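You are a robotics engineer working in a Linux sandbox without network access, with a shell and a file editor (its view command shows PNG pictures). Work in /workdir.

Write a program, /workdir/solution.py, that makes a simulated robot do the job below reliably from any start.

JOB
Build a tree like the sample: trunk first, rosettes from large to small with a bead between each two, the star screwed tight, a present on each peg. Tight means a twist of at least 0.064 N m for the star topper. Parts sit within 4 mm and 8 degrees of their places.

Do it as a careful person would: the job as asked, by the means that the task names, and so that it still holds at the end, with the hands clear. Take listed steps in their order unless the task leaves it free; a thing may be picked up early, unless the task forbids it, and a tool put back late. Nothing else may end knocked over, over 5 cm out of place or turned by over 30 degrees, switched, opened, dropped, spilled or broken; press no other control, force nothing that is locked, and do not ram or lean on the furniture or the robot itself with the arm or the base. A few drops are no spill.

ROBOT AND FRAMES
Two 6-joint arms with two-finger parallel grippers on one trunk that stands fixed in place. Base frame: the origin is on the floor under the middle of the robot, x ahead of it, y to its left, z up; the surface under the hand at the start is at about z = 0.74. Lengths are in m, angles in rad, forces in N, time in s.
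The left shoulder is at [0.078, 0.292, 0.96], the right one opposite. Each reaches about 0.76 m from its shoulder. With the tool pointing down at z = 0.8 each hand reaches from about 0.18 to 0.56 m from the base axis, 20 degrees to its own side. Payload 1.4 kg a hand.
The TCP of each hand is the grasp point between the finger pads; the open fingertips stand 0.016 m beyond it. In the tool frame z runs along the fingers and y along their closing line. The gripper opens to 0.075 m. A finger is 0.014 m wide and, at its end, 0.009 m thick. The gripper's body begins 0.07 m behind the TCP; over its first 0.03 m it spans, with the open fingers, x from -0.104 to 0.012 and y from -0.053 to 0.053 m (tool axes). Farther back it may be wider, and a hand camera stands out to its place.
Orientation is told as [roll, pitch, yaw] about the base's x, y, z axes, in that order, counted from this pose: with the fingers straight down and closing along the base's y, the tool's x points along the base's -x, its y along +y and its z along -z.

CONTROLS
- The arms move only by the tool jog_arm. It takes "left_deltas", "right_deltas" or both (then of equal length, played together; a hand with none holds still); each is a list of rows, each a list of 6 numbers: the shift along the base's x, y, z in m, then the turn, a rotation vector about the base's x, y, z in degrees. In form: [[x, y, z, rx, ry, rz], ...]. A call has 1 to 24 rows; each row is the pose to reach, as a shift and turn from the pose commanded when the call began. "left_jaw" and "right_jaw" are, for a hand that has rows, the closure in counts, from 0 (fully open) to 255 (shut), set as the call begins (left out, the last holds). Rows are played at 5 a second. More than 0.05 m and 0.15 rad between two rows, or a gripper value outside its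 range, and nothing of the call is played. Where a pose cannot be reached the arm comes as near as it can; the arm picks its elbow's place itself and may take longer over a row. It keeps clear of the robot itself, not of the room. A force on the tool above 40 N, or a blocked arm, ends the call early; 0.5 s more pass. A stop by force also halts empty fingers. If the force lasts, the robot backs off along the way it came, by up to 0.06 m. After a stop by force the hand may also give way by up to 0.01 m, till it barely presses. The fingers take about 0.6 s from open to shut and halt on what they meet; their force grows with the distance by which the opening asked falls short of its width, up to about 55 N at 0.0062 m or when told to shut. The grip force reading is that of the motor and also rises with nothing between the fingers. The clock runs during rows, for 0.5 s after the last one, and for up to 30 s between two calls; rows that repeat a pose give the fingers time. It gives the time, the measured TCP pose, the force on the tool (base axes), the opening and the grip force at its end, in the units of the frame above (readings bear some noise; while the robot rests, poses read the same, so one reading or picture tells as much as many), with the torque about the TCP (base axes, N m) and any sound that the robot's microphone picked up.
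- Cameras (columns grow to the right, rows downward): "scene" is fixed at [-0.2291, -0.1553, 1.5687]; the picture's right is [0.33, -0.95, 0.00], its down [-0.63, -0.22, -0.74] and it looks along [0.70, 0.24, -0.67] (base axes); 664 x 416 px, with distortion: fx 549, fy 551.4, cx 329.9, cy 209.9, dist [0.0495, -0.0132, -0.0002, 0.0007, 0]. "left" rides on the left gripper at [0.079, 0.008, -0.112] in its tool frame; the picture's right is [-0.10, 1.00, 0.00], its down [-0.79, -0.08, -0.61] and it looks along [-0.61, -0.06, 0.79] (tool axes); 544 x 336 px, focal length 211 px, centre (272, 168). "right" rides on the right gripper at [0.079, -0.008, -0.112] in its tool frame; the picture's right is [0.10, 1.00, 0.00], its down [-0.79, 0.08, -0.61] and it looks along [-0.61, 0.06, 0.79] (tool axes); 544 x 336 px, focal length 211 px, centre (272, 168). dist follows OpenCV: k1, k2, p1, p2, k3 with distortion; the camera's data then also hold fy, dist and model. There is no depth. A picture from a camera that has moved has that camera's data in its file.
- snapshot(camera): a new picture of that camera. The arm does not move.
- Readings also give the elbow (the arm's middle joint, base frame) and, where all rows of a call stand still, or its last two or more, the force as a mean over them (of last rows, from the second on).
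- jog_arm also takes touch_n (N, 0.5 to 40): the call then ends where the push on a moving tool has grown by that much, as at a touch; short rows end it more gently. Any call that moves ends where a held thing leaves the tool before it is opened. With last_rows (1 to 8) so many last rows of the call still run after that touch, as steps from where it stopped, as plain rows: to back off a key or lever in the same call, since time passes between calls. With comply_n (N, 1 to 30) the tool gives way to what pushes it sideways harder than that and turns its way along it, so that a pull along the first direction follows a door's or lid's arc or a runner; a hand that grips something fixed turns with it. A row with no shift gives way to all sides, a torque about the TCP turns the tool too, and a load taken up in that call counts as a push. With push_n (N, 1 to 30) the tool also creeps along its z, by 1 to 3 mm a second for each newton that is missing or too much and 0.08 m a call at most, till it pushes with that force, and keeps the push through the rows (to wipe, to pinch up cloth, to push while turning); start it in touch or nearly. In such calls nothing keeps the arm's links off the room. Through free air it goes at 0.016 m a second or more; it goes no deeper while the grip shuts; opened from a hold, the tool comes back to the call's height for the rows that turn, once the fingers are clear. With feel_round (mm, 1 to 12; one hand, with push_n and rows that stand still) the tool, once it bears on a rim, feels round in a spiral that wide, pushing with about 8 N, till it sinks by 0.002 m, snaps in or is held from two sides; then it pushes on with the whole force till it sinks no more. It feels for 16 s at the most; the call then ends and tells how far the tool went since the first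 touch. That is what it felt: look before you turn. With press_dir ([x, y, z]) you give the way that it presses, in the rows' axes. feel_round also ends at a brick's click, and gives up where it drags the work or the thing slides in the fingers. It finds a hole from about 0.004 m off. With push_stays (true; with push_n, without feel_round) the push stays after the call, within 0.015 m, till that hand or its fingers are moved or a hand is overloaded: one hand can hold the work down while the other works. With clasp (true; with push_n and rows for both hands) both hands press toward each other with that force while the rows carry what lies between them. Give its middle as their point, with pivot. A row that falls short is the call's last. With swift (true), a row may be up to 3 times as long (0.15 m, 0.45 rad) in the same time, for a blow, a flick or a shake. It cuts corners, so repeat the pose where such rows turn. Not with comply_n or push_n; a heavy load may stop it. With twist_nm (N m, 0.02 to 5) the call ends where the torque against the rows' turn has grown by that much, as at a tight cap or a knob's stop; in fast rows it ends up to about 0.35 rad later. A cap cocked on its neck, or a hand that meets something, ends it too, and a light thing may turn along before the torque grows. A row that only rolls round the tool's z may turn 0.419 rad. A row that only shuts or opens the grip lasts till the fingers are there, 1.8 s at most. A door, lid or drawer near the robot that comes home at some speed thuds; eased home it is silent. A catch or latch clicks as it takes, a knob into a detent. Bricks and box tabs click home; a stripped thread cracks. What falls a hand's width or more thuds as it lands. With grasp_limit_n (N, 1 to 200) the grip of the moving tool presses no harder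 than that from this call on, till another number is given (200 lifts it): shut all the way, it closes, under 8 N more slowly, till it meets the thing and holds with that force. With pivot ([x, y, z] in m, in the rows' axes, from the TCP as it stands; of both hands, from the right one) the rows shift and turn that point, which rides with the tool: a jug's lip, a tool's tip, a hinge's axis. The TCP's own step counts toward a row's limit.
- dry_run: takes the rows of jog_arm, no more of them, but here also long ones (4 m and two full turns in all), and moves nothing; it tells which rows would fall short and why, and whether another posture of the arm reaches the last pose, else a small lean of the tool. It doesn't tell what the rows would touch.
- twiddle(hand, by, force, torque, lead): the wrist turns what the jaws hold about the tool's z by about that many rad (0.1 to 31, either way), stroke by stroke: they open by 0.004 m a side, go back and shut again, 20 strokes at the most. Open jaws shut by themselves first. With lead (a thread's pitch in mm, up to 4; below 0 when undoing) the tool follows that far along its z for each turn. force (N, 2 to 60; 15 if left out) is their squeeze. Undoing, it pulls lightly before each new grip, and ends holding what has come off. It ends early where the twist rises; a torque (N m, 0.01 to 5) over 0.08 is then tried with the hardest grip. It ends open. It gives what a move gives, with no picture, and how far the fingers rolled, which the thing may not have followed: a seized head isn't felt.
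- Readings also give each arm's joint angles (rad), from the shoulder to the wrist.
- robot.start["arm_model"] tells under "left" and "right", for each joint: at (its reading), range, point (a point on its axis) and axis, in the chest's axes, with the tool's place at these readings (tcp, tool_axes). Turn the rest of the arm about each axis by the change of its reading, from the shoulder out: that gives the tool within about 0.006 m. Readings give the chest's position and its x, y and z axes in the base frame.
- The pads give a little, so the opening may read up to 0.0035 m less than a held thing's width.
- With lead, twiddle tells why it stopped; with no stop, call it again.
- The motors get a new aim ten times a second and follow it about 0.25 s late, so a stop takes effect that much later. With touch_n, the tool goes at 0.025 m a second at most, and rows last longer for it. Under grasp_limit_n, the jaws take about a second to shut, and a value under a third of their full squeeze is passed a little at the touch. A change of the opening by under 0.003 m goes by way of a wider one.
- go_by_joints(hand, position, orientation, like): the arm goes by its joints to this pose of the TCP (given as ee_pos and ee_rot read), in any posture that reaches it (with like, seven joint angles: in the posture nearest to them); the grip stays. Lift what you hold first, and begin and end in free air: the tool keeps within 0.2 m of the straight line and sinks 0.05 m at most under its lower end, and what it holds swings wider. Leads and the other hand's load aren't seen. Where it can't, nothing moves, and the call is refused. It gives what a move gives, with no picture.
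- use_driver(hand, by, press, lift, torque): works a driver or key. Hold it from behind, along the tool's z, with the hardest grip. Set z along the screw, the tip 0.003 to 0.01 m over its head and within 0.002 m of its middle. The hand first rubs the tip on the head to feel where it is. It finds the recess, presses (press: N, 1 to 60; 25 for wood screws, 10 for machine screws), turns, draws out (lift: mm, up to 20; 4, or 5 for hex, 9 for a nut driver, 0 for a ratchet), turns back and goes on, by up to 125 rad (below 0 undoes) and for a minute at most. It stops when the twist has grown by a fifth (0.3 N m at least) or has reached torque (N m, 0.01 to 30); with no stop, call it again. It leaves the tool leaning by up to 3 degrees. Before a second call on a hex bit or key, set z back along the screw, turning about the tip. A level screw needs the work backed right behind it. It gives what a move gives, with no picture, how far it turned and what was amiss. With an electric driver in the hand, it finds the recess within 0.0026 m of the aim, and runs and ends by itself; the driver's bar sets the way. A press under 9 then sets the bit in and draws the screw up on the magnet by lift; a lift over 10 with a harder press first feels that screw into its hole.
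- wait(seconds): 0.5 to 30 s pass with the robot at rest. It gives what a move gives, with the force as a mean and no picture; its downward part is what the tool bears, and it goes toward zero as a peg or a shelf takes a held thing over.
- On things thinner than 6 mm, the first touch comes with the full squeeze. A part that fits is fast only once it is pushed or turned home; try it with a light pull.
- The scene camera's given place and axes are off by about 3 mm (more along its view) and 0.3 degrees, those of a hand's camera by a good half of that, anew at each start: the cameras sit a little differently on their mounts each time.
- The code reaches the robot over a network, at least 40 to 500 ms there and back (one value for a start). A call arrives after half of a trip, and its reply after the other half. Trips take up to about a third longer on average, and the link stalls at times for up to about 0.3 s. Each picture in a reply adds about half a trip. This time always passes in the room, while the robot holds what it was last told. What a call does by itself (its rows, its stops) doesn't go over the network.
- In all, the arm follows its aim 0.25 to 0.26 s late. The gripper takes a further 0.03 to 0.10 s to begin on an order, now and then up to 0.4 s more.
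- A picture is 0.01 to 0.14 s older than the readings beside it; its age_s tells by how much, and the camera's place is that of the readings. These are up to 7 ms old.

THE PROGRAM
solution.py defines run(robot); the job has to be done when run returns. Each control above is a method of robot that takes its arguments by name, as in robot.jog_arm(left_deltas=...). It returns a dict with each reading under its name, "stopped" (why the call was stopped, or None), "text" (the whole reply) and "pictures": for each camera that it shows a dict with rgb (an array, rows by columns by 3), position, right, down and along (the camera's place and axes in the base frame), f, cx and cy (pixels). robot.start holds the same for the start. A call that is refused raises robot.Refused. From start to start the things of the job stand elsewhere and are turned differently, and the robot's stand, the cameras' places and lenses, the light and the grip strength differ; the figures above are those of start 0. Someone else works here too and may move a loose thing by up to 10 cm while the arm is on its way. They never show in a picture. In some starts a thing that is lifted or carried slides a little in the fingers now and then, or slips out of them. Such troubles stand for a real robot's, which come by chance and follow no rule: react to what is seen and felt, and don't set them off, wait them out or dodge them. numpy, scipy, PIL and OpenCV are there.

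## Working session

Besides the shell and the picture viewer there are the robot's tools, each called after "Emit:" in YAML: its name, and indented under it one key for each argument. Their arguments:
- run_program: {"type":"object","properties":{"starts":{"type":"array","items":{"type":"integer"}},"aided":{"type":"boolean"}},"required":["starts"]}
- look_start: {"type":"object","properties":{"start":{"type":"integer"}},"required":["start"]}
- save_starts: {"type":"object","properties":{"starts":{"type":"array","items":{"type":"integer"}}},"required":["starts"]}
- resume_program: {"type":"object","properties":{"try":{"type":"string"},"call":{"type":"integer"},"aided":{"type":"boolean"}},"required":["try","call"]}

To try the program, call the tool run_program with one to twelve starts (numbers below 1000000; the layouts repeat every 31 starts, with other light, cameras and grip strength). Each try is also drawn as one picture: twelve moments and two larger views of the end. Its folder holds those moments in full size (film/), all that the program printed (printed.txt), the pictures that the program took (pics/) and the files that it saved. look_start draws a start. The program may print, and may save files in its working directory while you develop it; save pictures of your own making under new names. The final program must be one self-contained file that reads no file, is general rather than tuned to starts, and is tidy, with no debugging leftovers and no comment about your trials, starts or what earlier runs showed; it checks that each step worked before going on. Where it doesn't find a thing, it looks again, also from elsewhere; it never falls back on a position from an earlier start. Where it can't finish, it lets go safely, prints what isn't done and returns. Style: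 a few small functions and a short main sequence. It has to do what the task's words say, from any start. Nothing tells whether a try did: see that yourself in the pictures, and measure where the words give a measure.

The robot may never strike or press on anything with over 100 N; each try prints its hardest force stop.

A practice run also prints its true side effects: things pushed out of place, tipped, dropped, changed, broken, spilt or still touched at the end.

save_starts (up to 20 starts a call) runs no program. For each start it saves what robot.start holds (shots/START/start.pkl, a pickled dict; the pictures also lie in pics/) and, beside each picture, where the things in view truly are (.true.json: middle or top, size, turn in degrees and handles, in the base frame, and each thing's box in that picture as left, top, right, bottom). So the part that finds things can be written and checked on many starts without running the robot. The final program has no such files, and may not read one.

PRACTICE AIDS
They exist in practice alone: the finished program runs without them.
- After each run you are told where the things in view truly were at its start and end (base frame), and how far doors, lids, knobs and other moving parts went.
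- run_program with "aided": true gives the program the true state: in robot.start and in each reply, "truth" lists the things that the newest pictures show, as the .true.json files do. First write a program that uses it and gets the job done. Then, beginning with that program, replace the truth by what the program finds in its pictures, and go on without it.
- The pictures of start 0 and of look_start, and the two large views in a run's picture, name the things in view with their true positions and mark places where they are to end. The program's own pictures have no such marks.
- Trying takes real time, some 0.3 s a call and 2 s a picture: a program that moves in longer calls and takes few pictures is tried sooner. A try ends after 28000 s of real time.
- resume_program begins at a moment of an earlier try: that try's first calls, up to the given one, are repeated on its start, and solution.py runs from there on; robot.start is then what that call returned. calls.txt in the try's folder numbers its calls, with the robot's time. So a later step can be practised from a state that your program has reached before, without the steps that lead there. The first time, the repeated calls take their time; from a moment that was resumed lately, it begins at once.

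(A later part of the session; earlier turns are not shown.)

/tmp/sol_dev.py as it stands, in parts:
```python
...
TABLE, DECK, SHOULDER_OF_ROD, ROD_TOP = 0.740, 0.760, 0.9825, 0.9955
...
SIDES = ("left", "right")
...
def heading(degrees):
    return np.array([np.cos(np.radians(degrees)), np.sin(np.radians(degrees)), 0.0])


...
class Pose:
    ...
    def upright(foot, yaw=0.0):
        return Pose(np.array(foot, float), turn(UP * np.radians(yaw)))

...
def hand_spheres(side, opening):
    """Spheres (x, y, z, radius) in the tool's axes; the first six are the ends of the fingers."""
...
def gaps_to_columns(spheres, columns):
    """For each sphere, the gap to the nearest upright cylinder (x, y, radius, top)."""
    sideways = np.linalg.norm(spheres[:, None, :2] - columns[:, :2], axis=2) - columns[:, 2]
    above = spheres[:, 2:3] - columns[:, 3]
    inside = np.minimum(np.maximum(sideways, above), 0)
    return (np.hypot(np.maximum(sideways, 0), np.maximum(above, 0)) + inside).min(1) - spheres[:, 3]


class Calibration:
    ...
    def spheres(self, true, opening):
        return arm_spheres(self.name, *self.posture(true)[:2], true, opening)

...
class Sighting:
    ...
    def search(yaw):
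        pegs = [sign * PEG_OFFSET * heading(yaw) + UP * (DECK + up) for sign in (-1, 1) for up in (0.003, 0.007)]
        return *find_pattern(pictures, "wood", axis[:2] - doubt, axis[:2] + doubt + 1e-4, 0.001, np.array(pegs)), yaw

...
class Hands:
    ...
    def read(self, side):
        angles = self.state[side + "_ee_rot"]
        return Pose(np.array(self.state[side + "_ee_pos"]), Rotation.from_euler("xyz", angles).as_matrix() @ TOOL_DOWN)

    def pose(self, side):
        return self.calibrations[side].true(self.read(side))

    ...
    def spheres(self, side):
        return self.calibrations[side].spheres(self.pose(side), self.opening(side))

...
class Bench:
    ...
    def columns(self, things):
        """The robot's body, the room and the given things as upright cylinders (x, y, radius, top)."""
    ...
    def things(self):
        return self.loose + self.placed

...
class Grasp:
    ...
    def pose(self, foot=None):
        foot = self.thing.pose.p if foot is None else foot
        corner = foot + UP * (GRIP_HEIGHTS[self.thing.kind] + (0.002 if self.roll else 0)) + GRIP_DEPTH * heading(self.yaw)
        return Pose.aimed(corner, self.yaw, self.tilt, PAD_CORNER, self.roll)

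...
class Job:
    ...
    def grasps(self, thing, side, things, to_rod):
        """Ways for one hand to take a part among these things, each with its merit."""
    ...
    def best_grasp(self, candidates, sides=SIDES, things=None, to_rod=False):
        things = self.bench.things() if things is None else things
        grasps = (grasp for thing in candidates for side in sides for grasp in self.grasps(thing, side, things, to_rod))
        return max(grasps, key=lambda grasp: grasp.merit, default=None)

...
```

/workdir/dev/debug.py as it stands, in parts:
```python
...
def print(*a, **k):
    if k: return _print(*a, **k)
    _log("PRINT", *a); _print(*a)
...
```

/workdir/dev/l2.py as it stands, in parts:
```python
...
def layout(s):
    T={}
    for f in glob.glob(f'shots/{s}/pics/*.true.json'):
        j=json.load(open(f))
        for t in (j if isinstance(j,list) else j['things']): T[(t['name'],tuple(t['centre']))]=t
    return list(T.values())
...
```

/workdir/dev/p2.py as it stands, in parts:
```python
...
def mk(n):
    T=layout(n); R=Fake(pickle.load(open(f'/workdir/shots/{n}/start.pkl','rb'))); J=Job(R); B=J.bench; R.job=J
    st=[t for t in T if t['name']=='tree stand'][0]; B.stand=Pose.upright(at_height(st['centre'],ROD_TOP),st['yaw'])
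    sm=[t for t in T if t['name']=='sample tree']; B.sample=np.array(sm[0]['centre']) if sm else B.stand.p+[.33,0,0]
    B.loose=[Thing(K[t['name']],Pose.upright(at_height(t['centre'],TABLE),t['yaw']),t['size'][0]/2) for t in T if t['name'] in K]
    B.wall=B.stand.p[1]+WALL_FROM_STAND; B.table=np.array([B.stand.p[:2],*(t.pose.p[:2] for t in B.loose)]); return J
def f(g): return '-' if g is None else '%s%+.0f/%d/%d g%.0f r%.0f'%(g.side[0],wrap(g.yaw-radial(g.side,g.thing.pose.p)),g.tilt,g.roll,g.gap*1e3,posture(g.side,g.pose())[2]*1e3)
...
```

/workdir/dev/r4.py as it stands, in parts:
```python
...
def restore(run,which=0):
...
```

View /workdir/runs/027_start36/film.png

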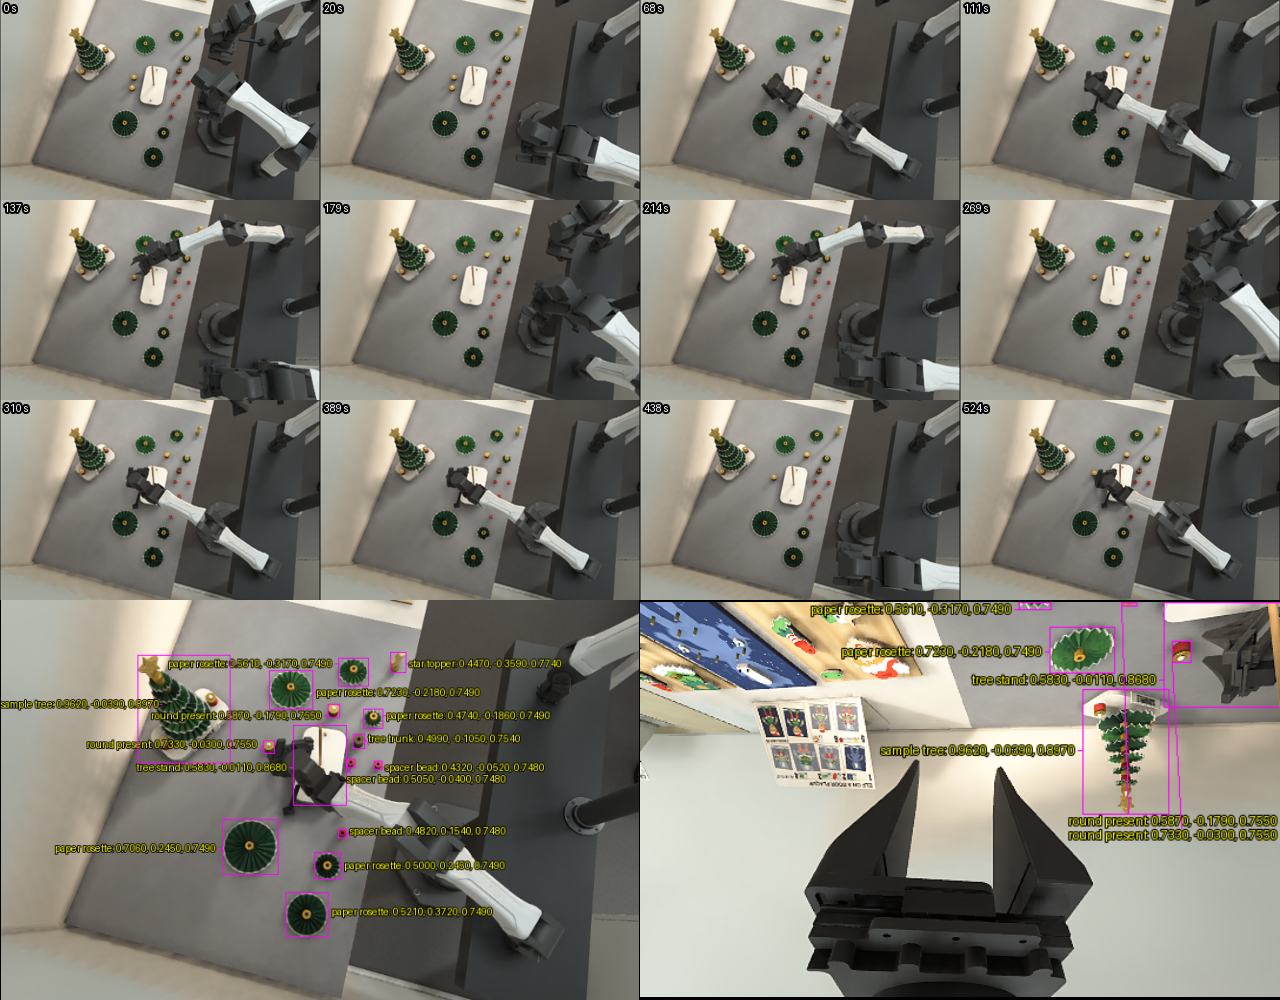

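```bash
cd /workdir; awk '$1>478' runs/027_start36/log.txt | cut -c1-170 | grep -v "locate" | head -50; echo; awk '$1>700' runs/027_start129/log.txt | cut -c1-170 | grep -v locate | head -40; ls runs/027_start36/film; cat /tmp/sim_all.txt | tail -13
```

```text
 484.0       play 203 l at [733.9, 7.5, 810.9] yt -59 59 lag [0.8, 0.7, 4.8] w 46.4 F [5.9, -1.2, -0.4] Tz -0.12 
 486.6       play 204 l at [732.7, 6.8, 808.8] yt -59 59 lag [-0.3, -0.0, 2.8] w 46.4 F [-5.0, 2.4, 0.4] Tz -0.03 
 488.2       play 206 l at [725.3, 15.8, 780.9] yt -59 59 lag [-0.5, 1.6, -5.1] w 46.4 F [3.5, -1.4, -0.3] Tz 0.04 
 489.5       play 207 l at [725.3, 15.9, 780.8] yt -59 59 lag [-0.5, 1.7, -5.2] w 46.4 F [2.2, -1.8, -0.7] Tz 0.01 
 489.5 TRUTH before #65 [([0.587, -0.179, 0.755], 0), ([0.729, -0.005, 0.755], 0)]
 489.5 TAKE present r14 left yaw-20 tilt 62 roll 28 gap 0 room 14 [724.2, -6.8, 743.6] call 209
 491.7       play 210 l at [736.9, 4.4, 784.8] yt -57 61 lag [10.3, 12.8, 19.1] w 46.4 F [0.8, 1.5, 1.5] Tz -0.21 
 493.9       play 211 l at [740.1, -0.3, 779.9] yt -57 61 lag [13.2, 8.3, 20.2] w 46.4 F [2.0, 3.3, 3.0] Tz -0.43 
 496.4       play 212 l at [739.9, -0.4, 779.6] yt -57 61 lag [13.1, 8.2, 19.9] w 46.3 F [1.3, 4.7, 4.1] Tz -0.39 
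 498.0       play 213 l at [740.9, -1.6, 780.6] yt -55 63 lag [13.3, 7.2, 20.7] w 46.3 F [7.9, 1.4, 1.1] Tz -0.33 
 500.4       play 214 l at [740.4, -1.4, 780.0] yt -55 63 lag [12.9, 7.3, 20.1] w 46.3 F [4.2, 3.7, 2.9] Tz -0.47 
 502.1       play 215 l at [738.9, -1.9, 779.7] yt -54 64 lag [10.9, 6.8, 19.7] w 46.3 F [3.8, 4.7, 4.0] Tz -0.49 
 504.6       play 216 l at [738.8, -2.0, 779.8] yt -54 64 lag [10.8, 6.7, 19.8] w 46.3 F [4.6, 4.2, 4.1] Tz -0.53 
 506.2       play 217 l at [738.1, -3.6, 780.0] yt -53 66 lag [9.5, 5.1, 19.8] w 46.3 F [5.9, 4.9, 4.9] Tz -0.63 
 508.6       play 218 l at [737.9, -3.7, 779.5] yt -53 65 lag [9.3, 5.0, 19.3] w 46.1 F [3.4, 5.4, 5.0] Tz -0.54 
 510.1       play 219 l at [736.2, -7.0, 779.8] yt -52 67 lag [7.1, 1.8, 19.5] w 45.9 F [-1.4, 6.9, 7.4] Tz -0.5 
 512.5       play 220 l at [717.3, -22.5, 760.8] yt -56 63 lag [-10.2, -14.3, 0.8] w 46.2 F [2.0, 1.3, 5.7] Tz -0.18 
 513.4       play 221 l at [717.4, -21.4, 759.9] yt -56 63 lag [-10.0, -13.2, -0.1] w 46.2 F [0.2, 1.5, 6.3] Tz 0.1 
 517.6       play 222 l at [717.1, -21.7, 759.3] yt -57 63 lag [-10.2, -13.5, -0.7] w 0.0 F [0.1, 1.2, 5.9] Tz 0.09 
 519.1       play 223 l at [718.1, -21.5, 759.9] yt -57 63 lag [-9.4, -13.2, -0.1] w 45.9 F [1.2, 0.3, 5.9] Tz 0.08 
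 520.3       play 224 l at [702.8, -11.4, 764.5] yt -58 62 lag [-19.6, -17.7, -21.9] w 46.0 F [6.0, -2.3, 0.1] Tz 0.07 
 521.6       play 225 l at [702.5, -11.3, 763.9] yt -58 62 lag [-19.9, -17.6, -22.5] w 46.0 F [3.8, -2.5, 0.6] Tz 0.1 
 521.6 TRUTH lifted #66 [([0.587, -0.179, 0.755], 0), ([0.733, -0.03, 0.755], 0)]
 521.6 PRINT Trouble: the fingers closed to 0 mm on the present.
 523.0       play 227 r at [357.3, -381.3, 1097.5] yt -15 43 lag [-0.3, 0.7, 2.0] w 46.1 F [-0.7, 0.5, -1.9] Tz 0.04 
 523.0 PRINT Trouble: the left arm has no free way.
 524.3       play 228 r at [357.3, -381.3, 1097.6] yt -15 43 lag [-0.3, 0.7, 2.1] w 46.1 F [-1.0, 0.3, -0.6] Tz -0.05 
 524.3 PRINT Trouble: the left arm has no free way.

 704.8       play 314 l at [742.1, 6.0, 807.4] yt -63 57 lag [4.2, 11.0, 1.4] w 45.9 F [-3.1, 1.6, 1.1] Tz -0.1 
 706.0       play 315 l at [742.2, 5.9, 807.8] yt -63 57 lag [4.3, 10.9, 1.8] w 45.9 F [-1.7, 3.0, -0.2] Tz -0.18 
 707.6       play 317 l at [739.4, 6.4, 795.2] yt -62 59 lag [7.7, 4.5, 9.1] w 45.9 F [5.0, -0.3, -0.5] Tz -0.05 
 708.8       play 318 l at [739.3, 6.4, 794.8] yt -62 58 lag [7.6, 4.5, 8.7] w 45.9 F [3.1, 0.2, 0.6] Tz -0.14 
 708.8 TRUTH before #99 [([0.588, -0.181, 0.755], 0), ([0.729, -0.005, 0.755], 0)]
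 708.8 TAKE present r14 left yaw-21 tilt 62 roll 35 gap -0 room 12 [732.0, -17.8, 739.5] call 320
 711.1       play 321 l at [749.5, -4.2, 784.2] yt -61 59 lag [15.0, 15.4, 22.5] w 45.9 F [1.3, 5.2, 2.0] Tz -0.47 
 713.6       play 322 l at [750.4, -14.0, 782.7] yt -61 60 lag [15.5, 5.8, 27.0] w 46.0 F [6.9, 3.7, 4.0] Tz -0.6 
 716.0       play 323 l at [750.6, -14.0, 782.3] yt -61 61 lag [15.7, 5.8, 26.5] w 45.9 F [3.2, 4.6, 4.2] Tz -0.59 
 718.4       play 324 l at [748.3, -17.0, 780.2] yt -60 62 lag [12.8, 2.9, 24.3] w 45.9 F [3.8, 4.5, 4.9] Tz -0.53 
 720.9       play 325 l at [748.3, -17.0, 780.3] yt -60 62 lag [12.8, 2.9, 24.4] w 45.9 F [4.6, 4.2, 4.4] Tz -0.53 
 723.1       play 326 l at [746.9, -17.7, 780.6] yt -59 63 lag [10.8, 2.3, 24.6] w 45.9 F [4.6, 4.1, 5.4] Tz -0.52 
 725.5       play 327 l at [746.8, -17.7, 780.4] yt -59 63 lag [10.7, 2.3, 24.4] w 45.8 F [4.3, 5.5, 4.9] Tz -0.56 
 727.3       play 328 l at [745.3, -20.0, 781.1] yt -57 65 lag [8.6, 0.1, 24.9] w 45.8 F [5.7, 4.9, 6.6] Tz -0.58 
 729.8       play 329 l at [745.0, -20.1, 780.8] yt -57 65 lag [8.4, 0.0, 24.6] w 45.8 F [3.4, 4.7, 6.5] Tz -0.55 
 731.6       play 330 l at [727.0, -36.5, 761.1] yt -60 64 lag [-8.9, -16.5, 5.0] w 45.7 F [2.8, 2.4, 6.1] Tz -0.29 
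 734.0       play 331 l at [726.9, -36.5, 760.9] yt -60 64 lag [-9.0, -16.5, 4.8] w 45.6 F [2.4, 2.8, 6.1] Tz -0.36 
 734.8       play 332 l at [727.2, -36.2, 761.3] yt -61 64 lag [-8.8, -16.1, 5.2] w 45.6 F [3.7, 0.0, 6.7] Tz -0.04 
 739.0       play 333 l at [723.0, -35.4, 753.7] yt -62 62 lag [-12.4, -15.4, -2.3] w 0.0 F [1.9, 1.8, 4.7] Tz -0.24 
 740.4       play 334 l at [728.3, -32.5, 760.0] yt -61 63 lag [-7.6, -12.3, 3.9] w 45.0 F [1.2, 3.0, 7.1] Tz -0.18 
 742.1       play 335 l at [709.7, -24.7, 761.7] yt -64 61 lag [-22.6, -19.8, -24.6] w 44.9 F [2.6, -1.4, 2.4] Tz 0.05 
 743.3       play 336 l at [709.6, -24.7, 761.3] yt -64 61 lag [-22.8, -19.8, -25.0] w 44.9 F [3.1, -0.5, 2.0] Tz 0.03 
 743.3 TRUTH lifted #100 [([0.588, -0.181, 0.755], 0), ([0.769, 0.01, 0.754], 90)]
 743.3 PRINT Trouble: the fingers closed to 0 mm on the present.
00_0s.png
01_20s.png
02_68s.png
03_111s.png
04_137s.png
05_179s.png
06_214s.png
07_269s.png
08_310s.png
09_389s.png
10_438s.png
11_524s.png
19 751s cpu 353 [] ['MOVE@0 present [ 0.66 -0.06]->[ 0.52 -0.38]', 'MOVE@13 present [ 0.66 -0.14]->[0.52 0.22]'] {}
20 700s cpu 49 [] [] {}
18 762s cpu 504 [] ['pres:r+10/50 g2 r27', 'MOVE@0 present [ 0.71 -0.08]->[ 0.54 -0.28]', 'pres:r+40/56 g2 r45', 'MOVE@13 present [ 0.68 -0.13]->[0.54 0.22]'] {}
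21 728s cpu 89 [] ['MOVE@0 present [ 0.66 -0.09]->[ 0.56 -0.38]'] {}
22 683s cpu 52 [] ['pres:r+50/56 g3 r47'] {}
23 673s cpu 54 [] [] {}
25 699s cpu 74 [] [] {}
26 688s cpu 44 [] [] {'go': "-108@13('right', [0.407, -0.045, 1.07], -12, 26, ['screw_star', 'attempt', 'run'], 'alone -0.108')", 'let_go': "-110@13('right', [0.407, -0.045, 1.07], -12, 26, ['attempt', 'run', 'simulate'], 'alone -0.110')"}
27 687s cpu 45 [] [] {}
24 734s cpu 314 [] ['pres:r+50/56 g3 r26', 'MOVE@13 present [ 0.65 -0.08]->[0.54 0.22]'] {}
28 730s cpu 219 [] ['MOVE@13 present [ 0.67 -0.09]->[0.4  0.22]'] {}
30 690s cpu 30 [] [] {}
29 758s cpu 190 [] ['MOVE@0 present [ 0.62 -0.07]->[ 0.64 -0.18]', 'MOVE@13 present [ 0.68 -0.09]->[0.46 0.18]'] {}
```

```bash
cd /workdir; cat > dev/r7.py <<'EOF'
import sys; sys.path.insert(0,'/workdir/dev')
from p2 import *
print([t['name'] for t in layout(2)].count('round present'))
J=mk(5); B=J.bench
ps=sorted([t for t in B.loose if t.kind=='present'],key=lambda t:t.pose.p[1]); B.loose.remove(ps[1]); t=ps[0]
cols=B.columns([o for o in B.loose if o is not t])
for dx in (0,.004,-.004):
  t.pose=Pose.upright([.729+dx,-.005,TABLE])
  for side in SIDES:
    gs=sorted(J.grasps(t,side,B.things(),False),key=lambda g:-g.merit)[:6]
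    for g in gs:
        sp=J.arms[side].spheres(g.pose(),g.opening); c=gaps_to_columns(sp,cols); 
        print(dx,f(g),'merit %.1f table %.1f col %.1f (#%d)'%(g.merit*1e3,((sp[6:,2]-sp[6:,3]).min()-TABLE)*1e3,c.min()*1e3,c.argmin()))
print(len(hand_spheres('left',.04)))
EOF
OMP_NUM_THREADS=1 python dev/r7.py; grep -E "locate|SURVEY" runs/027_start5/log.txt | awk '$1>96 && $1<170' | cut -c1-120 | head -50
```

```text
1
0 l-18/62/35 g-4 r5 merit -40.0 table 7.7 col -3.6 (#37)
0 l-18/63/35 g-4 r7 merit -41.0 table 5.1 col -4.4 (#37)
0 l-18/64/35 g-5 r9 merit -42.9 table 2.6 col -4.7 (#37)
0 l-21/64/28 g-5 r4 merit -43.3 table -2.8 col -4.8 (#37)
0 l-21/65/28 g-5 r7 merit -44.0 table -5.4 col -4.8 (#37)
0 l-21/63/35 g-5 r5 merit -44.0 table 5.1 col -3.6 (#4)
0 r+9/63/-28 g-0 r11 merit -24.8 table -0.1 col 0.0 (#5)
0 r+9/62/-28 g1 r9 merit -25.0 table 2.5 col 0.8 (#5)
0 r+6/63/-28 g-0 r11 merit -25.1 table -0.1 col -0.0 (#5)
0 r+6/62/-28 g1 r8 merit -25.1 table 2.5 col 0.8 (#5)
0 r+12/62/-28 g1 r8 merit -25.2 table 2.5 col 0.9 (#5)
0 r+15/62/-28 g1 r7 merit -25.6 table 2.5 col 1.1 (#5)
0.004 l-18/65/35 g-3 r8 merit -37.2 table -0.0 col -3.2 (#37)
0.004 l-21/65/35 g-3 r6 merit -38.1 table -0.0 col -3.0 (#4)
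0.004 l-18/64/35 g-3 r6 merit -38.5 table 2.6 col -3.2 (#37)
0.004 l-18/66/35 g-4 r10 merit -38.9 table -2.6 col -3.6 (#4)
0.004 l-21/66/35 g-4 r8 merit -39.7 table -2.6 col -3.7 (#4)
0.004 l-18/67/35 g-5 r11 merit -41.3 table -5.2 col -4.3 (#4)
0.004 r+9/62/-28 g2 r5 merit -25.7 table 2.5 col 2.6 (#5)
0.004 r+6/62/-28 g2 r5 merit -25.8 table 2.5 col 2.6 (#5)
0.004 r+12/62/-28 g2 r5 merit -26.0 table 2.5 col 2.8 (#5)
0.004 r+9/63/-28 g-0 r7 merit -27.2 table -0.1 col 1.9 (#5)
0.004 r+6/63/-28 g-0 r7 merit -27.2 table -0.1 col 1.8 (#5)
0.004 r+12/63/-28 g-0 r7 merit -27.5 table -0.1 col 2.0 (#5)
-0.004 l-24/64/28 g-4 r6 merit -41.9 table -2.8 col -1.7 (#4)
-0.004 l-18/61/35 g-5 r6 merit -43.2 table 10.3 col -3.5 (#37)
-0.004 l-21/64/28 g-6 r8 merit -44.5 table -2.8 col -5.9 (#37)
-0.004 l-21/65/28 g-6 r10 merit -44.8 table -5.4 col -6.0 (#37)
-0.004 l-24/65/28 g-6 r8 merit -45.7 table -5.4 col -2.5 (#4)
-0.004 l-21/63/28 g-6 r6 merit -45.8 table -0.1 col -5.9 (#37)
-0.004 r+12/60/-22 g4 r5 merit -23.4 table 4.0 col 4.4 (#5)
-0.004 r+9/60/-22 g3 r6 merit -23.6 table 4.0 col 3.4 (#37)
-0.004 r+9/61/-22 g1 r8 merit -24.0 table 1.4 col 3.3 (#37)
-0.004 r+12/61/-22 g1 r8 merit -24.5 table 1.4 col 3.7 (#5)
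-0.004 r+15/61/-22 g1 r7 merit -25.3 table 1.4 col 3.8 (#5)
-0.004 r+18/63/-28 g-1 r12 merit -26.2 table -0.1 col -0.7 (#5)
40
 122.6    locate #13 right gold sup 0.53 [-0.7, 2.6, 3.1]
 126.8    locate #14 right gold sup 0.34 [-0.8, 1.5, 1.9]
 126.8    locate #13 right gold sup 0.53 [-0.7, 2.6, 3.1]
 126.8    locate #14 right gold sup 0.34 [-0.8, 1.5, 1.9]
 126.8    locate #13 right gold sup 0.89 [-0.8, 0.6, -0.2]
 126.8    locate #14 right gold sup 0.61 [-0.2, 0.1, -0.4]
 145.0    locate #15 left gold sup 0.33 [-1.1, -4.1, 6.1]
 148.4    locate #16 left gold sup 0.36 [-2.4, -2.9, 4.5]
 148.4    locate #15 left gold sup 0.33 [-1.1, -4.1, 6.1]
 148.4    locate #16 left gold sup 0.36 [-2.4, -2.9, 4.5]
 148.4    locate #15 left gold sup 0.84 [-0.5, -1.0, 1.4]
 148.4    locate #16 left gold sup 0.89 [-1.0, -1.3, 2.2]
 165.7    locate #17 right gold sup 0.33 [-7.3, 7.0, 2.6]
 169.2    locate #18 right gold sup 0.47 [-7.0, 6.5, 2.5]
 169.2    locate #17 right gold sup 0.33 [-7.3, 7.0, 2.6]
 169.2    locate #18 right gold sup 0.47 [-7.0, 6.5, 2.5]
 169.2    locate #17 right gold sup 0.54 [-0.3, 0.7, 0.9]
 169.2    locate #18 right gold sup 0.56 [0.0, -0.0, 0.0]
```

```bash
cd /workdir; cat dev/r4.py | head -30; cat > dev/r7.py <<'EOF'
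import sys; sys.path.insert(0,'/workdir/dev')
from r4 import *
for run in ('027_start5','027_start36','027_start98','027_start129'):
    J=restore(run); B=J.bench
    ps=sorted([t for t in B.loose if t.kind=='present'],key=lambda t:t.pose.p[1]); B.loose.remove(ps[1]); t=ps[0]
    print(run,t.pose.p.round(4),B.stand.p.round(4),np.degrees(J.arms['right'].values[:6]).round(1),(J.arms['right'].shift*1e3).round(1))
    p0=t.pose.p.copy()
    for d in (0,.004,.008,.012,.016):
        t.pose=Pose.upright(p0+d*heading(24))
        print('   ',d,[f(J.best_grasp([t],[s])) for s in SIDES])
EOF
OMP_NUM_THREADS=1 python dev/r7.py
```

```text
from p2 import *
import ast,re
def restore(run,which=0):
    J=mk(int(run.split('start')[1])%31); B=J.bench
    cal=pickle.load(open(f'/workdir/runs/{run}/debug.pkl','rb'))[2]
    for n,v in cal.items(): J.arms[n].set(v,[])
    l=[l for l in open(f'/workdir/runs/{run}/log.txt') if ' SURVEY ' in l][which]
    B.stand=Pose.upright(np.array(ast.literal_eval(re.search(r'\[[^\]]*\]',l).group()))/1e3,float(re.search(r'yaw (\S+)',l).group(1)))
    N={k[:2]:k for k in RADII}
    B.loose=[Thing(N[k],Pose.upright([x/1e3,y/1e3,TABLE]),r/1e3) for k,r,x,y in ast.literal_eval(l[l.index("[('"):])]
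    return J
if __name__=='__main__':
  for run in sys.argv[1:]:
    J=restore(run); B=J.bench
    t=min(J.parts('present'),key=lambda t:abs(t.pose.p[1]+.005)); print(run,t.pose.p,B.stand.p,J.arms['right'].shift,np.degrees(J.arms['right'].values[:6]))
    things=[x for x in B.loose if x.kind!='present']; cols=B.columns(things)
    G=[g for s in SIDES for g in J.grasps(t,s,things,False)]
    for g in sorted(G,key=lambda g:-g.merit)[:2]+sorted(G,key=lambda g:-g.gap)[:3]:
        o=[]
        for P in (g.pose(),g.hover()):
            S=J.arms[g.side].spheres(P,g.opening); c=gaps_to_columns(S,cols); o+=['| room %.1f table %.1f'%(J.arms[g.side].room(P)*1e3,((S[6:,2]-S[6:,3]).min()-TABLE)*1e3),'col',c.argmin(),'%.1f'%(c.min()*1e3)]
        print(f(g),*o)
027_start5 [ 0.721 -0.006  0.74 ] [0.609  0.0114 0.9955] [-0.2  0.3  0.1 -0.2  2.3 -0.8] [-3.3 -5.7  1.5]
    0 ['l-27/61/22 g0 r-4', 'r+9/60/-22 g4 r10']
    0.004 ['l-24/62/28 g0 r2', 'r+9/62/-28 g0 r12']
    0.008 ['l-24/62/28 g2 r-1', 'r+9/63/-28 g-0 r11']
    0.012 ['l-18/62/35 g0 r4', 'r+9/64/-35 g-1 r11']
    0.016 ['l-18/63/35 g2 r3', 'r+9/66/-35 g-3 r11']
027_start36 [ 0.725 -0.005  0.74 ] [0.613  0.0117 0.9955] [-0.1  0.1  0.1 -0.3  2.5 -1. ] [ 0.1 -9.4  1.9]
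    0 ['l-24/60/28 g-1 r-4', 'r+9/61/-22 g1 r8']
    0.004 ['l-24/62/28 g0 r-1', 'r+9/62/-28 g0 r8']
    0.008 ['l-24/62/28 g2 r-4', 'r+9/64/-28 g-3 r9']
    0.012 ['l-18/62/35 g0 r0', 'r+9/65/-35 g-2 r9']
    0.016 ['l-18/64/35 g1 r2', 'r+9/67/-35 g-5 r9']
027_start98 [ 0.724 -0.007  0.74 ] [0.6121 0.0098 0.9955] [-0.1  0.5 -0.  -0.4  2.2 -0.7] [-0.8 -7.3  1.9]
    0 ['l-27/61/22 g1 r-7', 'r+9/61/-22 g1 r10']
    0.004 ['l-24/62/28 g0 r-1', 'r+9/62/-28 g0 r10']
    0.008 ['l-24/62/28 g2 r-4', 'r+9/63/-28 g-0 r8']
    0.012 ['l-18/62/35 g-0 r1', 'r+9/64/-35 g-1 r8']
    0.016 ['l-18/63/35 g2 r0', 'r+9/66/-35 g-3 r9']
027_start129 [ 0.723 -0.005  0.74 ] [0.6115 0.0115 0.9955] [-0.1 -0.   0.1 -0.1  2.2 -0.7] [ 2.1 -4.9 -0.1]
    0 ['l-27/61/22 g1 r-6', 'r+12/60/-22 g4 r7']
    0.004 ['l-24/61/28 g1 r-2', 'r+9/61/-22 g1 r6']
    0.008 ['l-24/62/28 g1 r-2', 'r+9/62/-28 g1 r6']
    0.012 ['l-21/62/28 g1 r-2', 'r+9/63/-28 g-0 r5']
    0.016 ['l-18/61/35 g3 r-3', 'r+9/65/-35 g-0 r7']
```

```bash
cd /workdir; cat > /tmp/lag.py <<'EOF'
import glob,re,ast,numpy as np
out=[]
for f in sorted(glob.glob('runs/02[1-7]_*/log.txt')):
    L=open(f).read().split('\n')
    for i,l in enumerate(L):
        if ' TAKE ' in l:
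            lags=[]
            for m in L[i+1:]:
                if 'play' not in m: break
                lags.append(np.linalg.norm(ast.literal_eval(re.search(r'lag (\[[^\]]*\])',m).group(1))))
            if lags: out.append((round(lags[0],1),f[5:-8],l[7:70]))
out.sort(reverse=True)
print(len(out))
for o in out[:22]: print(o)
EOF
python /tmp/lag.py
```

```text
220
(np.float64(31.1), '027_start129', 'TAKE present r14 left yaw-21 tilt 62 roll 35 gap -0 room 12 [73')
(np.float64(25.2), '027_start36', 'TAKE present r14 left yaw-20 tilt 62 roll 28 gap 0 room 14 [724')
(np.float64(14.4), '025_start5', 'TAKE present r14 right yaw+12 tilt 60 roll -15 gap 2 room -1 [7')
(np.float64(13.7), '025_start5', 'TAKE present r14 left yaw-21 tilt 63 roll 25 gap -1 room 1 [744')
(np.float64(13.1), '021_start68', 'TAKE present r14 right yaw+30 tilt 47 gap 7 [675.4, -72.6, 739.')
(np.float64(12.5), '027_start98', 'TAKE present r14 right yaw+9 tilt 61 roll -22 gap 1 room 2 [725')
(np.float64(9.3), '021_start61', 'TAKE present r14 left yaw-10 tilt 44 gap 15 [649.8, 9.5, 741.0]')
(np.float64(8.2), '025_start36', 'TAKE present r14 right yaw+12 tilt 61 roll -15 gap -0 room -2 [')
(np.float64(7.4), '021_start80', 'TAKE present r14 right yaw-0 tilt 44 gap 12 [675.6, -131.9, 740')
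(np.float64(7.2), '021_start68', 'TAKE star r25 right yaw-47 tilt 47 gap 39 [632.9, -427.9, 738.1')
(np.float64(6.8), '021_start60', 'TAKE rosette r69 left yaw-20 tilt 50 gap 17 [656.2, 86.1, 739.6')
(np.float64(6.6), '021_start72', 'TAKE present r14 left yaw-20 tilt 50 gap 19 [583.9, -81.4, 741.')
(np.float64(6.3), '025_start98', 'TAKE present r14 left yaw-21 tilt 62 roll 25 gap -0 room 2 [743')
(np.float64(6.3), '021_start67', 'TAKE rosette r69 left yaw+0 tilt 50 gap 13 [709.3, 245.1, 741.3')
(np.float64(5.9), '025_start98', 'TAKE present r14 left yaw-12 tilt 57 roll 15 gap 9 room 28 [725')
(np.float64(5.9), '021_start80', 'TAKE rosette r34 right yaw-0 tilt 47 gap 25 [460.8, 145.7, 742.')
(np.float64(5.4), '021_start90', 'TAKE trunk r15 left yaw+0 tilt 47 gap 22 [358.3, -237.2, 744.7]')
(np.float64(5.4), '021_start80', 'TAKE rosette r62 right yaw+0 tilt 47 gap 20 [660.3, -340.5, 740')
(np.float64(5.3), '021_start78', 'TAKE rosette r27 left yaw-0 tilt 47 gap 25 [392.6, -197.0, 743.')
(np.float64(5.3), '021_start69', 'TAKE present r14 left yaw-20 tilt 50 gap 17 [655.4, 121.3, 741.')
(np.float64(5.3), '021_start69', 'TAKE bead r11 right yaw-0 tilt 47 gap 16 [325.3, 230.5, 743.2] ')
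(np.float64(5.1), '021_start76', 'TAKE rosette r67 left yaw+0 tilt 50 gap 17 [672.3, 208.9, 735.4')
```

```bash
cd /workdir; grep -A16 "TAKE present r14 right yaw+30" runs/021_start68/log.txt | cut -c1-170;  grep -A12 "TAKE present r14 left yaw-10" runs/021_start61/log.txt | cut -c1-170; grep -A30 "TAKE present r14 right" runs/027_start98/log.txt | cut -c1-170
```

```text
 120.2 TAKE present r14 right yaw+30 tilt 47 gap 7 [675.4, -72.6, 739.8] call 43
 123.0       play 44 r at [682.9, -76.5, 770.4] yt 50 48 lag [5.8, -5.5, 10.4] w 50.1 F [-4.9, -2.0, 0.6] Tz 0.03 
 124.7       play 45 r at [680.5, -77.4, 753.8] yt 49 47 lag [3.8, -6.3, -0.0] w 50.1 F [-2.7, -1.2, -0.1] Tz 0.0 
 127.3       play 46 r at [680.5, -77.4, 753.9] yt 49 47 lag [3.8, -6.3, 0.1] w 50.1 F [-1.1, -0.5, 0.6] Tz -0.01 
 128.3       play 47 r at [679.0, -77.7, 750.0] yt 49 47 lag [2.3, -6.6, -3.8] w 50.1 F [6.3, 0.2, -0.9] Tz 0.05 
 130.9       play 48 r at [679.0, -78.0, 749.0] yt 49 47 lag [2.3, -6.9, -4.7] w 50.1 F [1.1, -0.2, 0.9] Tz 0.02 
 131.9       play 49 r at [677.6, -75.6, 749.9] yt 49 47 lag [1.0, -4.5, -3.8] w 50.1 F [1.6, -1.0, -0.3] Tz 0.03 
 134.4       play 50 r at [677.5, -75.5, 749.8] yt 49 47 lag [0.9, -4.4, -3.9] w 50.1 F [1.1, 0.4, 1.0] Tz 0.01 
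 135.4       play 51 r at [676.3, -73.3, 749.5] yt 49 46 lag [-0.3, -2.1, -4.2] w 50.1 F [-5.6, -2.4, 0.8] Tz 0.02 
 138.0       play 52 r at [676.6, -73.2, 749.9] yt 49 46 lag [-0.0, -2.0, -3.8] w 50.1 F [-1.0, -2.3, 0.6] Tz 0.01 
 139.0       play 53 r at [676.3, -72.2, 750.4] yt 49 46 lag [-0.3, -1.0, -3.3] w 50.1 F [0.6, -1.8, -0.1] Tz 0.0 
 141.6       play 54 r at [676.3, -72.0, 750.5] yt 49 46 lag [-0.3, -0.8, -3.2] w 50.1 F [0.2, -1.5, 0.4] Tz -0.01 
 142.6       play 55 r at [676.1, -71.2, 751.5] yt 49 46 lag [-0.5, 0.0, -2.2] w 50.1 F [1.6, -0.2, -0.3] Tz 0.02 
 146.0       play 56 r at [674.2, -69.8, 751.3] yt 49 46 lag [-2.3, 1.3, -2.4] w 27.1 F [0.5, -1.6, -0.1] Tz -0.03 
 148.0       play 57 r at [656.7, -76.0, 768.3] yt 49 45 lag [-9.8, 6.8, -15.3] w 27.1 F [-5.6, -1.9, -0.1] Tz 0.0 
 148.0 took; width 27.1 foot-corner [-0.8, -0.9, -11.4]
 157.3       play 58 r at [532.1, -384.2, 783.7] yt -11 45 lag [-8.8, 15.7, -7.5] w 27.1 F [1.6, -0.1, 0.0] Tz -0.01 
  65.7 TAKE present r14 left yaw-10 tilt 44 gap 15 [649.8, 9.5, 741.0] call 25
  68.5       play 26 l at [656.0, 10.4, 769.0] yt -36 45 lag [4.3, 2.2, 7.9] w 49.8 F [2.2, -0.4, 0.2] Tz -0.01 
  70.5       play 27 l at [654.6, 10.3, 757.6] yt -36 45 lag [3.1, 2.1, 2.5] w 49.8 F [0.3, -0.2, 0.1] Tz 0.01 
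  71.5       play 28 l at [653.4, 10.4, 754.9] yt -36 45 lag [1.9, 2.2, -0.2] w 49.8 F [4.4, -1.9, -0.5] Tz -0.04 
  72.6       play 29 l at [653.1, 10.4, 754.2] yt -36 44 lag [1.6, 2.1, -0.9] w 49.8 F [1.3, 0.7, 0.0] Tz -0.01 
  73.6       play 30 l at [652.2, 10.8, 752.8] yt -36 44 lag [0.7, 2.5, -2.3] w 49.8 F [1.3, 0.0, 0.0] Tz -0.03 
  74.7       play 31 l at [652.0, 10.5, 752.8] yt -35 44 lag [0.5, 2.2, -2.3] w 49.8 F [1.3, 1.2, -0.6] Tz -0.04 
  75.7       play 32 l at [651.3, 9.4, 752.9] yt -35 44 lag [-0.2, 1.1, -2.1] w 49.8 F [2.4, 0.1, 0.3] Tz -0.01 
  79.2       play 33 l at [650.7, 8.9, 752.5] yt -35 44 lag [-0.7, 0.5, -2.5] w 26.7 F [-1.1, 0.8, 0.9] Tz 0.0 
  80.7       play 34 l at [643.2, 9.3, 765.0] yt -35 42 lag [-7.7, 0.7, -19.8] w 26.7 F [6.3, -2.8, -2.1] Tz 0.01 
  80.7 took; width 26.7 foot-corner [-0.8, 0.6, -11.5]
  96.1       play 35 l at [350.3, 170.9, 783.4] yt -22 43 lag [-10.4, -8.8, -8.1] w 26.7 F [-1.2, 1.1, 1.4] Tz -0.03 
  97.6       play 36 l at [350.2, 170.7, 782.7] yt -22 43 lag [-10.5, -9.0, -8.7] w 26.7 F [0.0, 0.2, 0.3] Tz 0.0 
 113.9 TAKE present r14 right yaw+9 tilt 61 roll -22 gap 1 room 2 [725.9, -1.1, 738.6] call 49
 119.0       play 50 r at [733.2, -2.7, 771.7] yt 43 60 lag [5.4, -2.7, 11.0] w 45.8 F [-0.3, -0.8, 0.4] Tz 0.04 
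 120.6       play 51 r at [731.5, -3.8, 761.5] yt 43 60 lag [3.6, -3.8, 6.7] w 45.8 F [2.7, -0.6, -0.1] Tz 0.08 
 123.0       play 52 r at [731.3, -3.8, 761.0] yt 43 60 lag [3.4, -3.8, 6.2] w 45.8 F [-0.3, -0.8, 1.1] Tz 0.15 
 124.0       play 53 r at [731.3, -3.5, 759.2] yt 43 60 lag [3.5, -3.5, 4.5] w 45.8 F [-1.1, -1.1, 0.5] Tz 0.11 
 126.4       play 54 r at [731.4, -3.4, 759.5] yt 43 60 lag [3.6, -3.4, 4.8] w 45.8 F [0.8, -1.7, 1.3] Tz 0.14 
 127.5       play 55 r at [731.5, -3.4, 759.4] yt 43 60 lag [3.6, -3.4, 4.7] w 45.8 F [2.6, -0.6, -0.2] Tz 0.17 
 129.9       play 56 r at [731.5, -3.4, 759.2] yt 43 60 lag [3.6, -3.4, 4.5] w 45.8 F [2.2, -1.7, 0.7] Tz 0.15 
 130.9       play 57 r at [730.8, -4.1, 756.9] yt 42 60 lag [2.9, -4.0, 2.1] w 45.8 F [-3.1, -3.9, 2.0] Tz 0.11 
 133.3       play 58 r at [730.9, -4.0, 757.4] yt 42 60 lag [3.0, -3.9, 2.6] w 45.8 F [0.6, -1.7, 1.1] Tz 0.17 
 134.3       play 59 r at [730.6, -4.3, 756.8] yt 42 60 lag [2.6, -4.2, 2.0] w 45.8 F [2.7, -1.9, 1.1] Tz 0.2 
 136.7       play 60 r at [730.6, -4.2, 756.6] yt 42 60 lag [2.6, -4.1, 1.8] w 45.8 F [2.2, -1.7, 0.9] Tz 0.23 
 137.5       play 61 r at [729.6, -4.9, 755.1] yt 42 60 lag [1.7, -4.7, 0.4] w 45.8 F [-3.6, -4.7, 2.2] Tz 0.29 
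 140.3       play 62 r at [730.6, -4.5, 755.7] yt 42 61 lag [2.6, -4.3, 0.9] w 28.4 F [3.1, -2.1, 0.8] Tz 0.2 
 145.2       play 63 r at [710.5, -17.7, 762.0] yt 43 57 lag [-8.3, -4.9, -23.6] w 28.3 F [-2.8, -3.3, 0.3] Tz 0.07 
 145.2 took; width 28.4 foot-corner [-1.7, -0.7, -15.3]
 146.4       play 64 r at [710.5, -17.7, 762.3] yt 43 57 lag [-8.3, -4.9, -23.3] w 28.3 F [2.1, -0.8, -0.9] Tz 0.09 
 146.4 TRUTH lifted #16 [([0.587, -0.179, 0.755], 0), ([0.714, -0.022, 0.761], 1)]
 158.4       play 67 r at [572.9, 189.6, 788.1] yt 54 57 lag [-9.0, 8.2, -7.1] w 28.3 F [-1.0, -1.7, 0.4] Tz -0.02 
 159.6       play 68 r at [573.2, 189.8, 788.2] yt 54 57 lag [-8.7, 8.4, -7.0] w 28.3 F [-1.5, -1.2, -0.2] Tz -0.08 
 159.6    locate #17 right gold sup 0.67 [-0.4, -0.1, -1.9]
 159.6 grip present True 0.67 [-0.4, -0.1, -1.9]
 161.6       play 70 r at [577.9, 190.1, 760.1] yt 55 57 lag [-4.6, 8.5, 4.9] w 28.3 F [1.8, 2.1, -0.8] Tz -0.01 
 162.8       play 71 r at [578.5, 187.8, 757.0] yt 55 57 lag [-4.0, 6.3, 1.9] w 42.4 F [-1.2, -0.9, 0.5] Tz -0.02 
 164.2       play 72 r at [567.3, 173.6, 775.5] yt 55 56 lag [-7.0, 3.6, -9.5] w 42.4 F [3.2, 3.6, -1.3] Tz 0.02 
 164.2 SET DOWN at [580.0, 180.0, 740.0]
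 164.2 TRUTH down #18 [([0.587, -0.179, 0.755], 0), ([0.583, 0.189, 0.755], 0)]
```

```bash
cd /workdir; ls runs/*/debug.pkl | tr '\n' ' '; df -h /workdir | tail -1; cat dev/an.py
```

```text
runs/009_start8/debug.pkl runs/010_start0/debug.pkl runs/010_start3/debug.pkl runs/010_start8/debug.pkl runs/011_start0/debug.pkl runs/011_start3/debug.pkl runs/011_start8/debug.pkl runs/012_start0/debug.pkl runs/012_start3/debug.pkl runs/012_start8/debug.pkl runs/013_start0/debug.pkl runs/013_start8/debug.pkl runs/014_start1/debug.pkl runs/015_start0/debug.pkl runs/016_start0/debug.pkl runs/017_start6/debug.pkl runs/017_start9/debug.pkl runs/018_start37/debug.pkl runs/019_start59/debug.pkl runs/020_start47/debug.pkl runs/023_start0/debug.pkl runs/024_start36/debug.pkl runs/024_start5/debug.pkl runs/024_start67/debug.pkl runs/025_start129/debug.pkl runs/025_start36/debug.pkl runs/025_start5/debug.pkl runs/025_start98/debug.pkl runs/026_start0/debug.pkl runs/027_start129/debug.pkl runs/027_start36/debug.pkl runs/027_start5/debug.pkl runs/027_start98/debug.pkl /dev/vda        252G  2.4G   79G   3% /
"usage: an.py RUN n1 n2 ... : crops of the fits in these pictures"
import sys; sys.path.insert(0,'/workdir/dev')
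from lib import *; setup(globals())
def load_run(run):
    P,F,cal=pickle.load(open(f'/workdir/runs/{run}/debug.pkl','rb'))[:3]
    for d in P:
        if isinstance(d['data']['rgb'],bytes): d['data']['rgb']=cv2.imdecode(np.frombuffer(d['data']['rgb'],np.uint8),1)
    return P,F,cal
def pic(P,n):
    d=P[n]; p=Picture(d['name'],d['data']); p.pose=Pose(*d['pose']); return p
def show(run,ns,sc=3,h=45,nc=5):
    P,F,cal=load_run(run); ims=[]
    for n in ns:
        p=pic(P,n); fs=[f for f in F if f['n']==n]
        if fs: ims.append(crop(p,[(Shape(*f['shape']),Pose(*f['fit'])) for f in fs],sc,h,f"#{n} "+' '.join('%.2f'%f['support'] for f in fs)))
        else: ims.append(cv2.resize(P[n]['data']['rgb'][::-1,::-1,::-1] if p.name!='scene' else P[n]['data']['rgb'][...,::-1],(2*h*sc,2*h*sc*336//544)))
    tile(ims,min(nc,len(ims)))
if __name__=='__main__':
    show(sys.argv[1],[int(a) for a in sys.argv[2:]])
```

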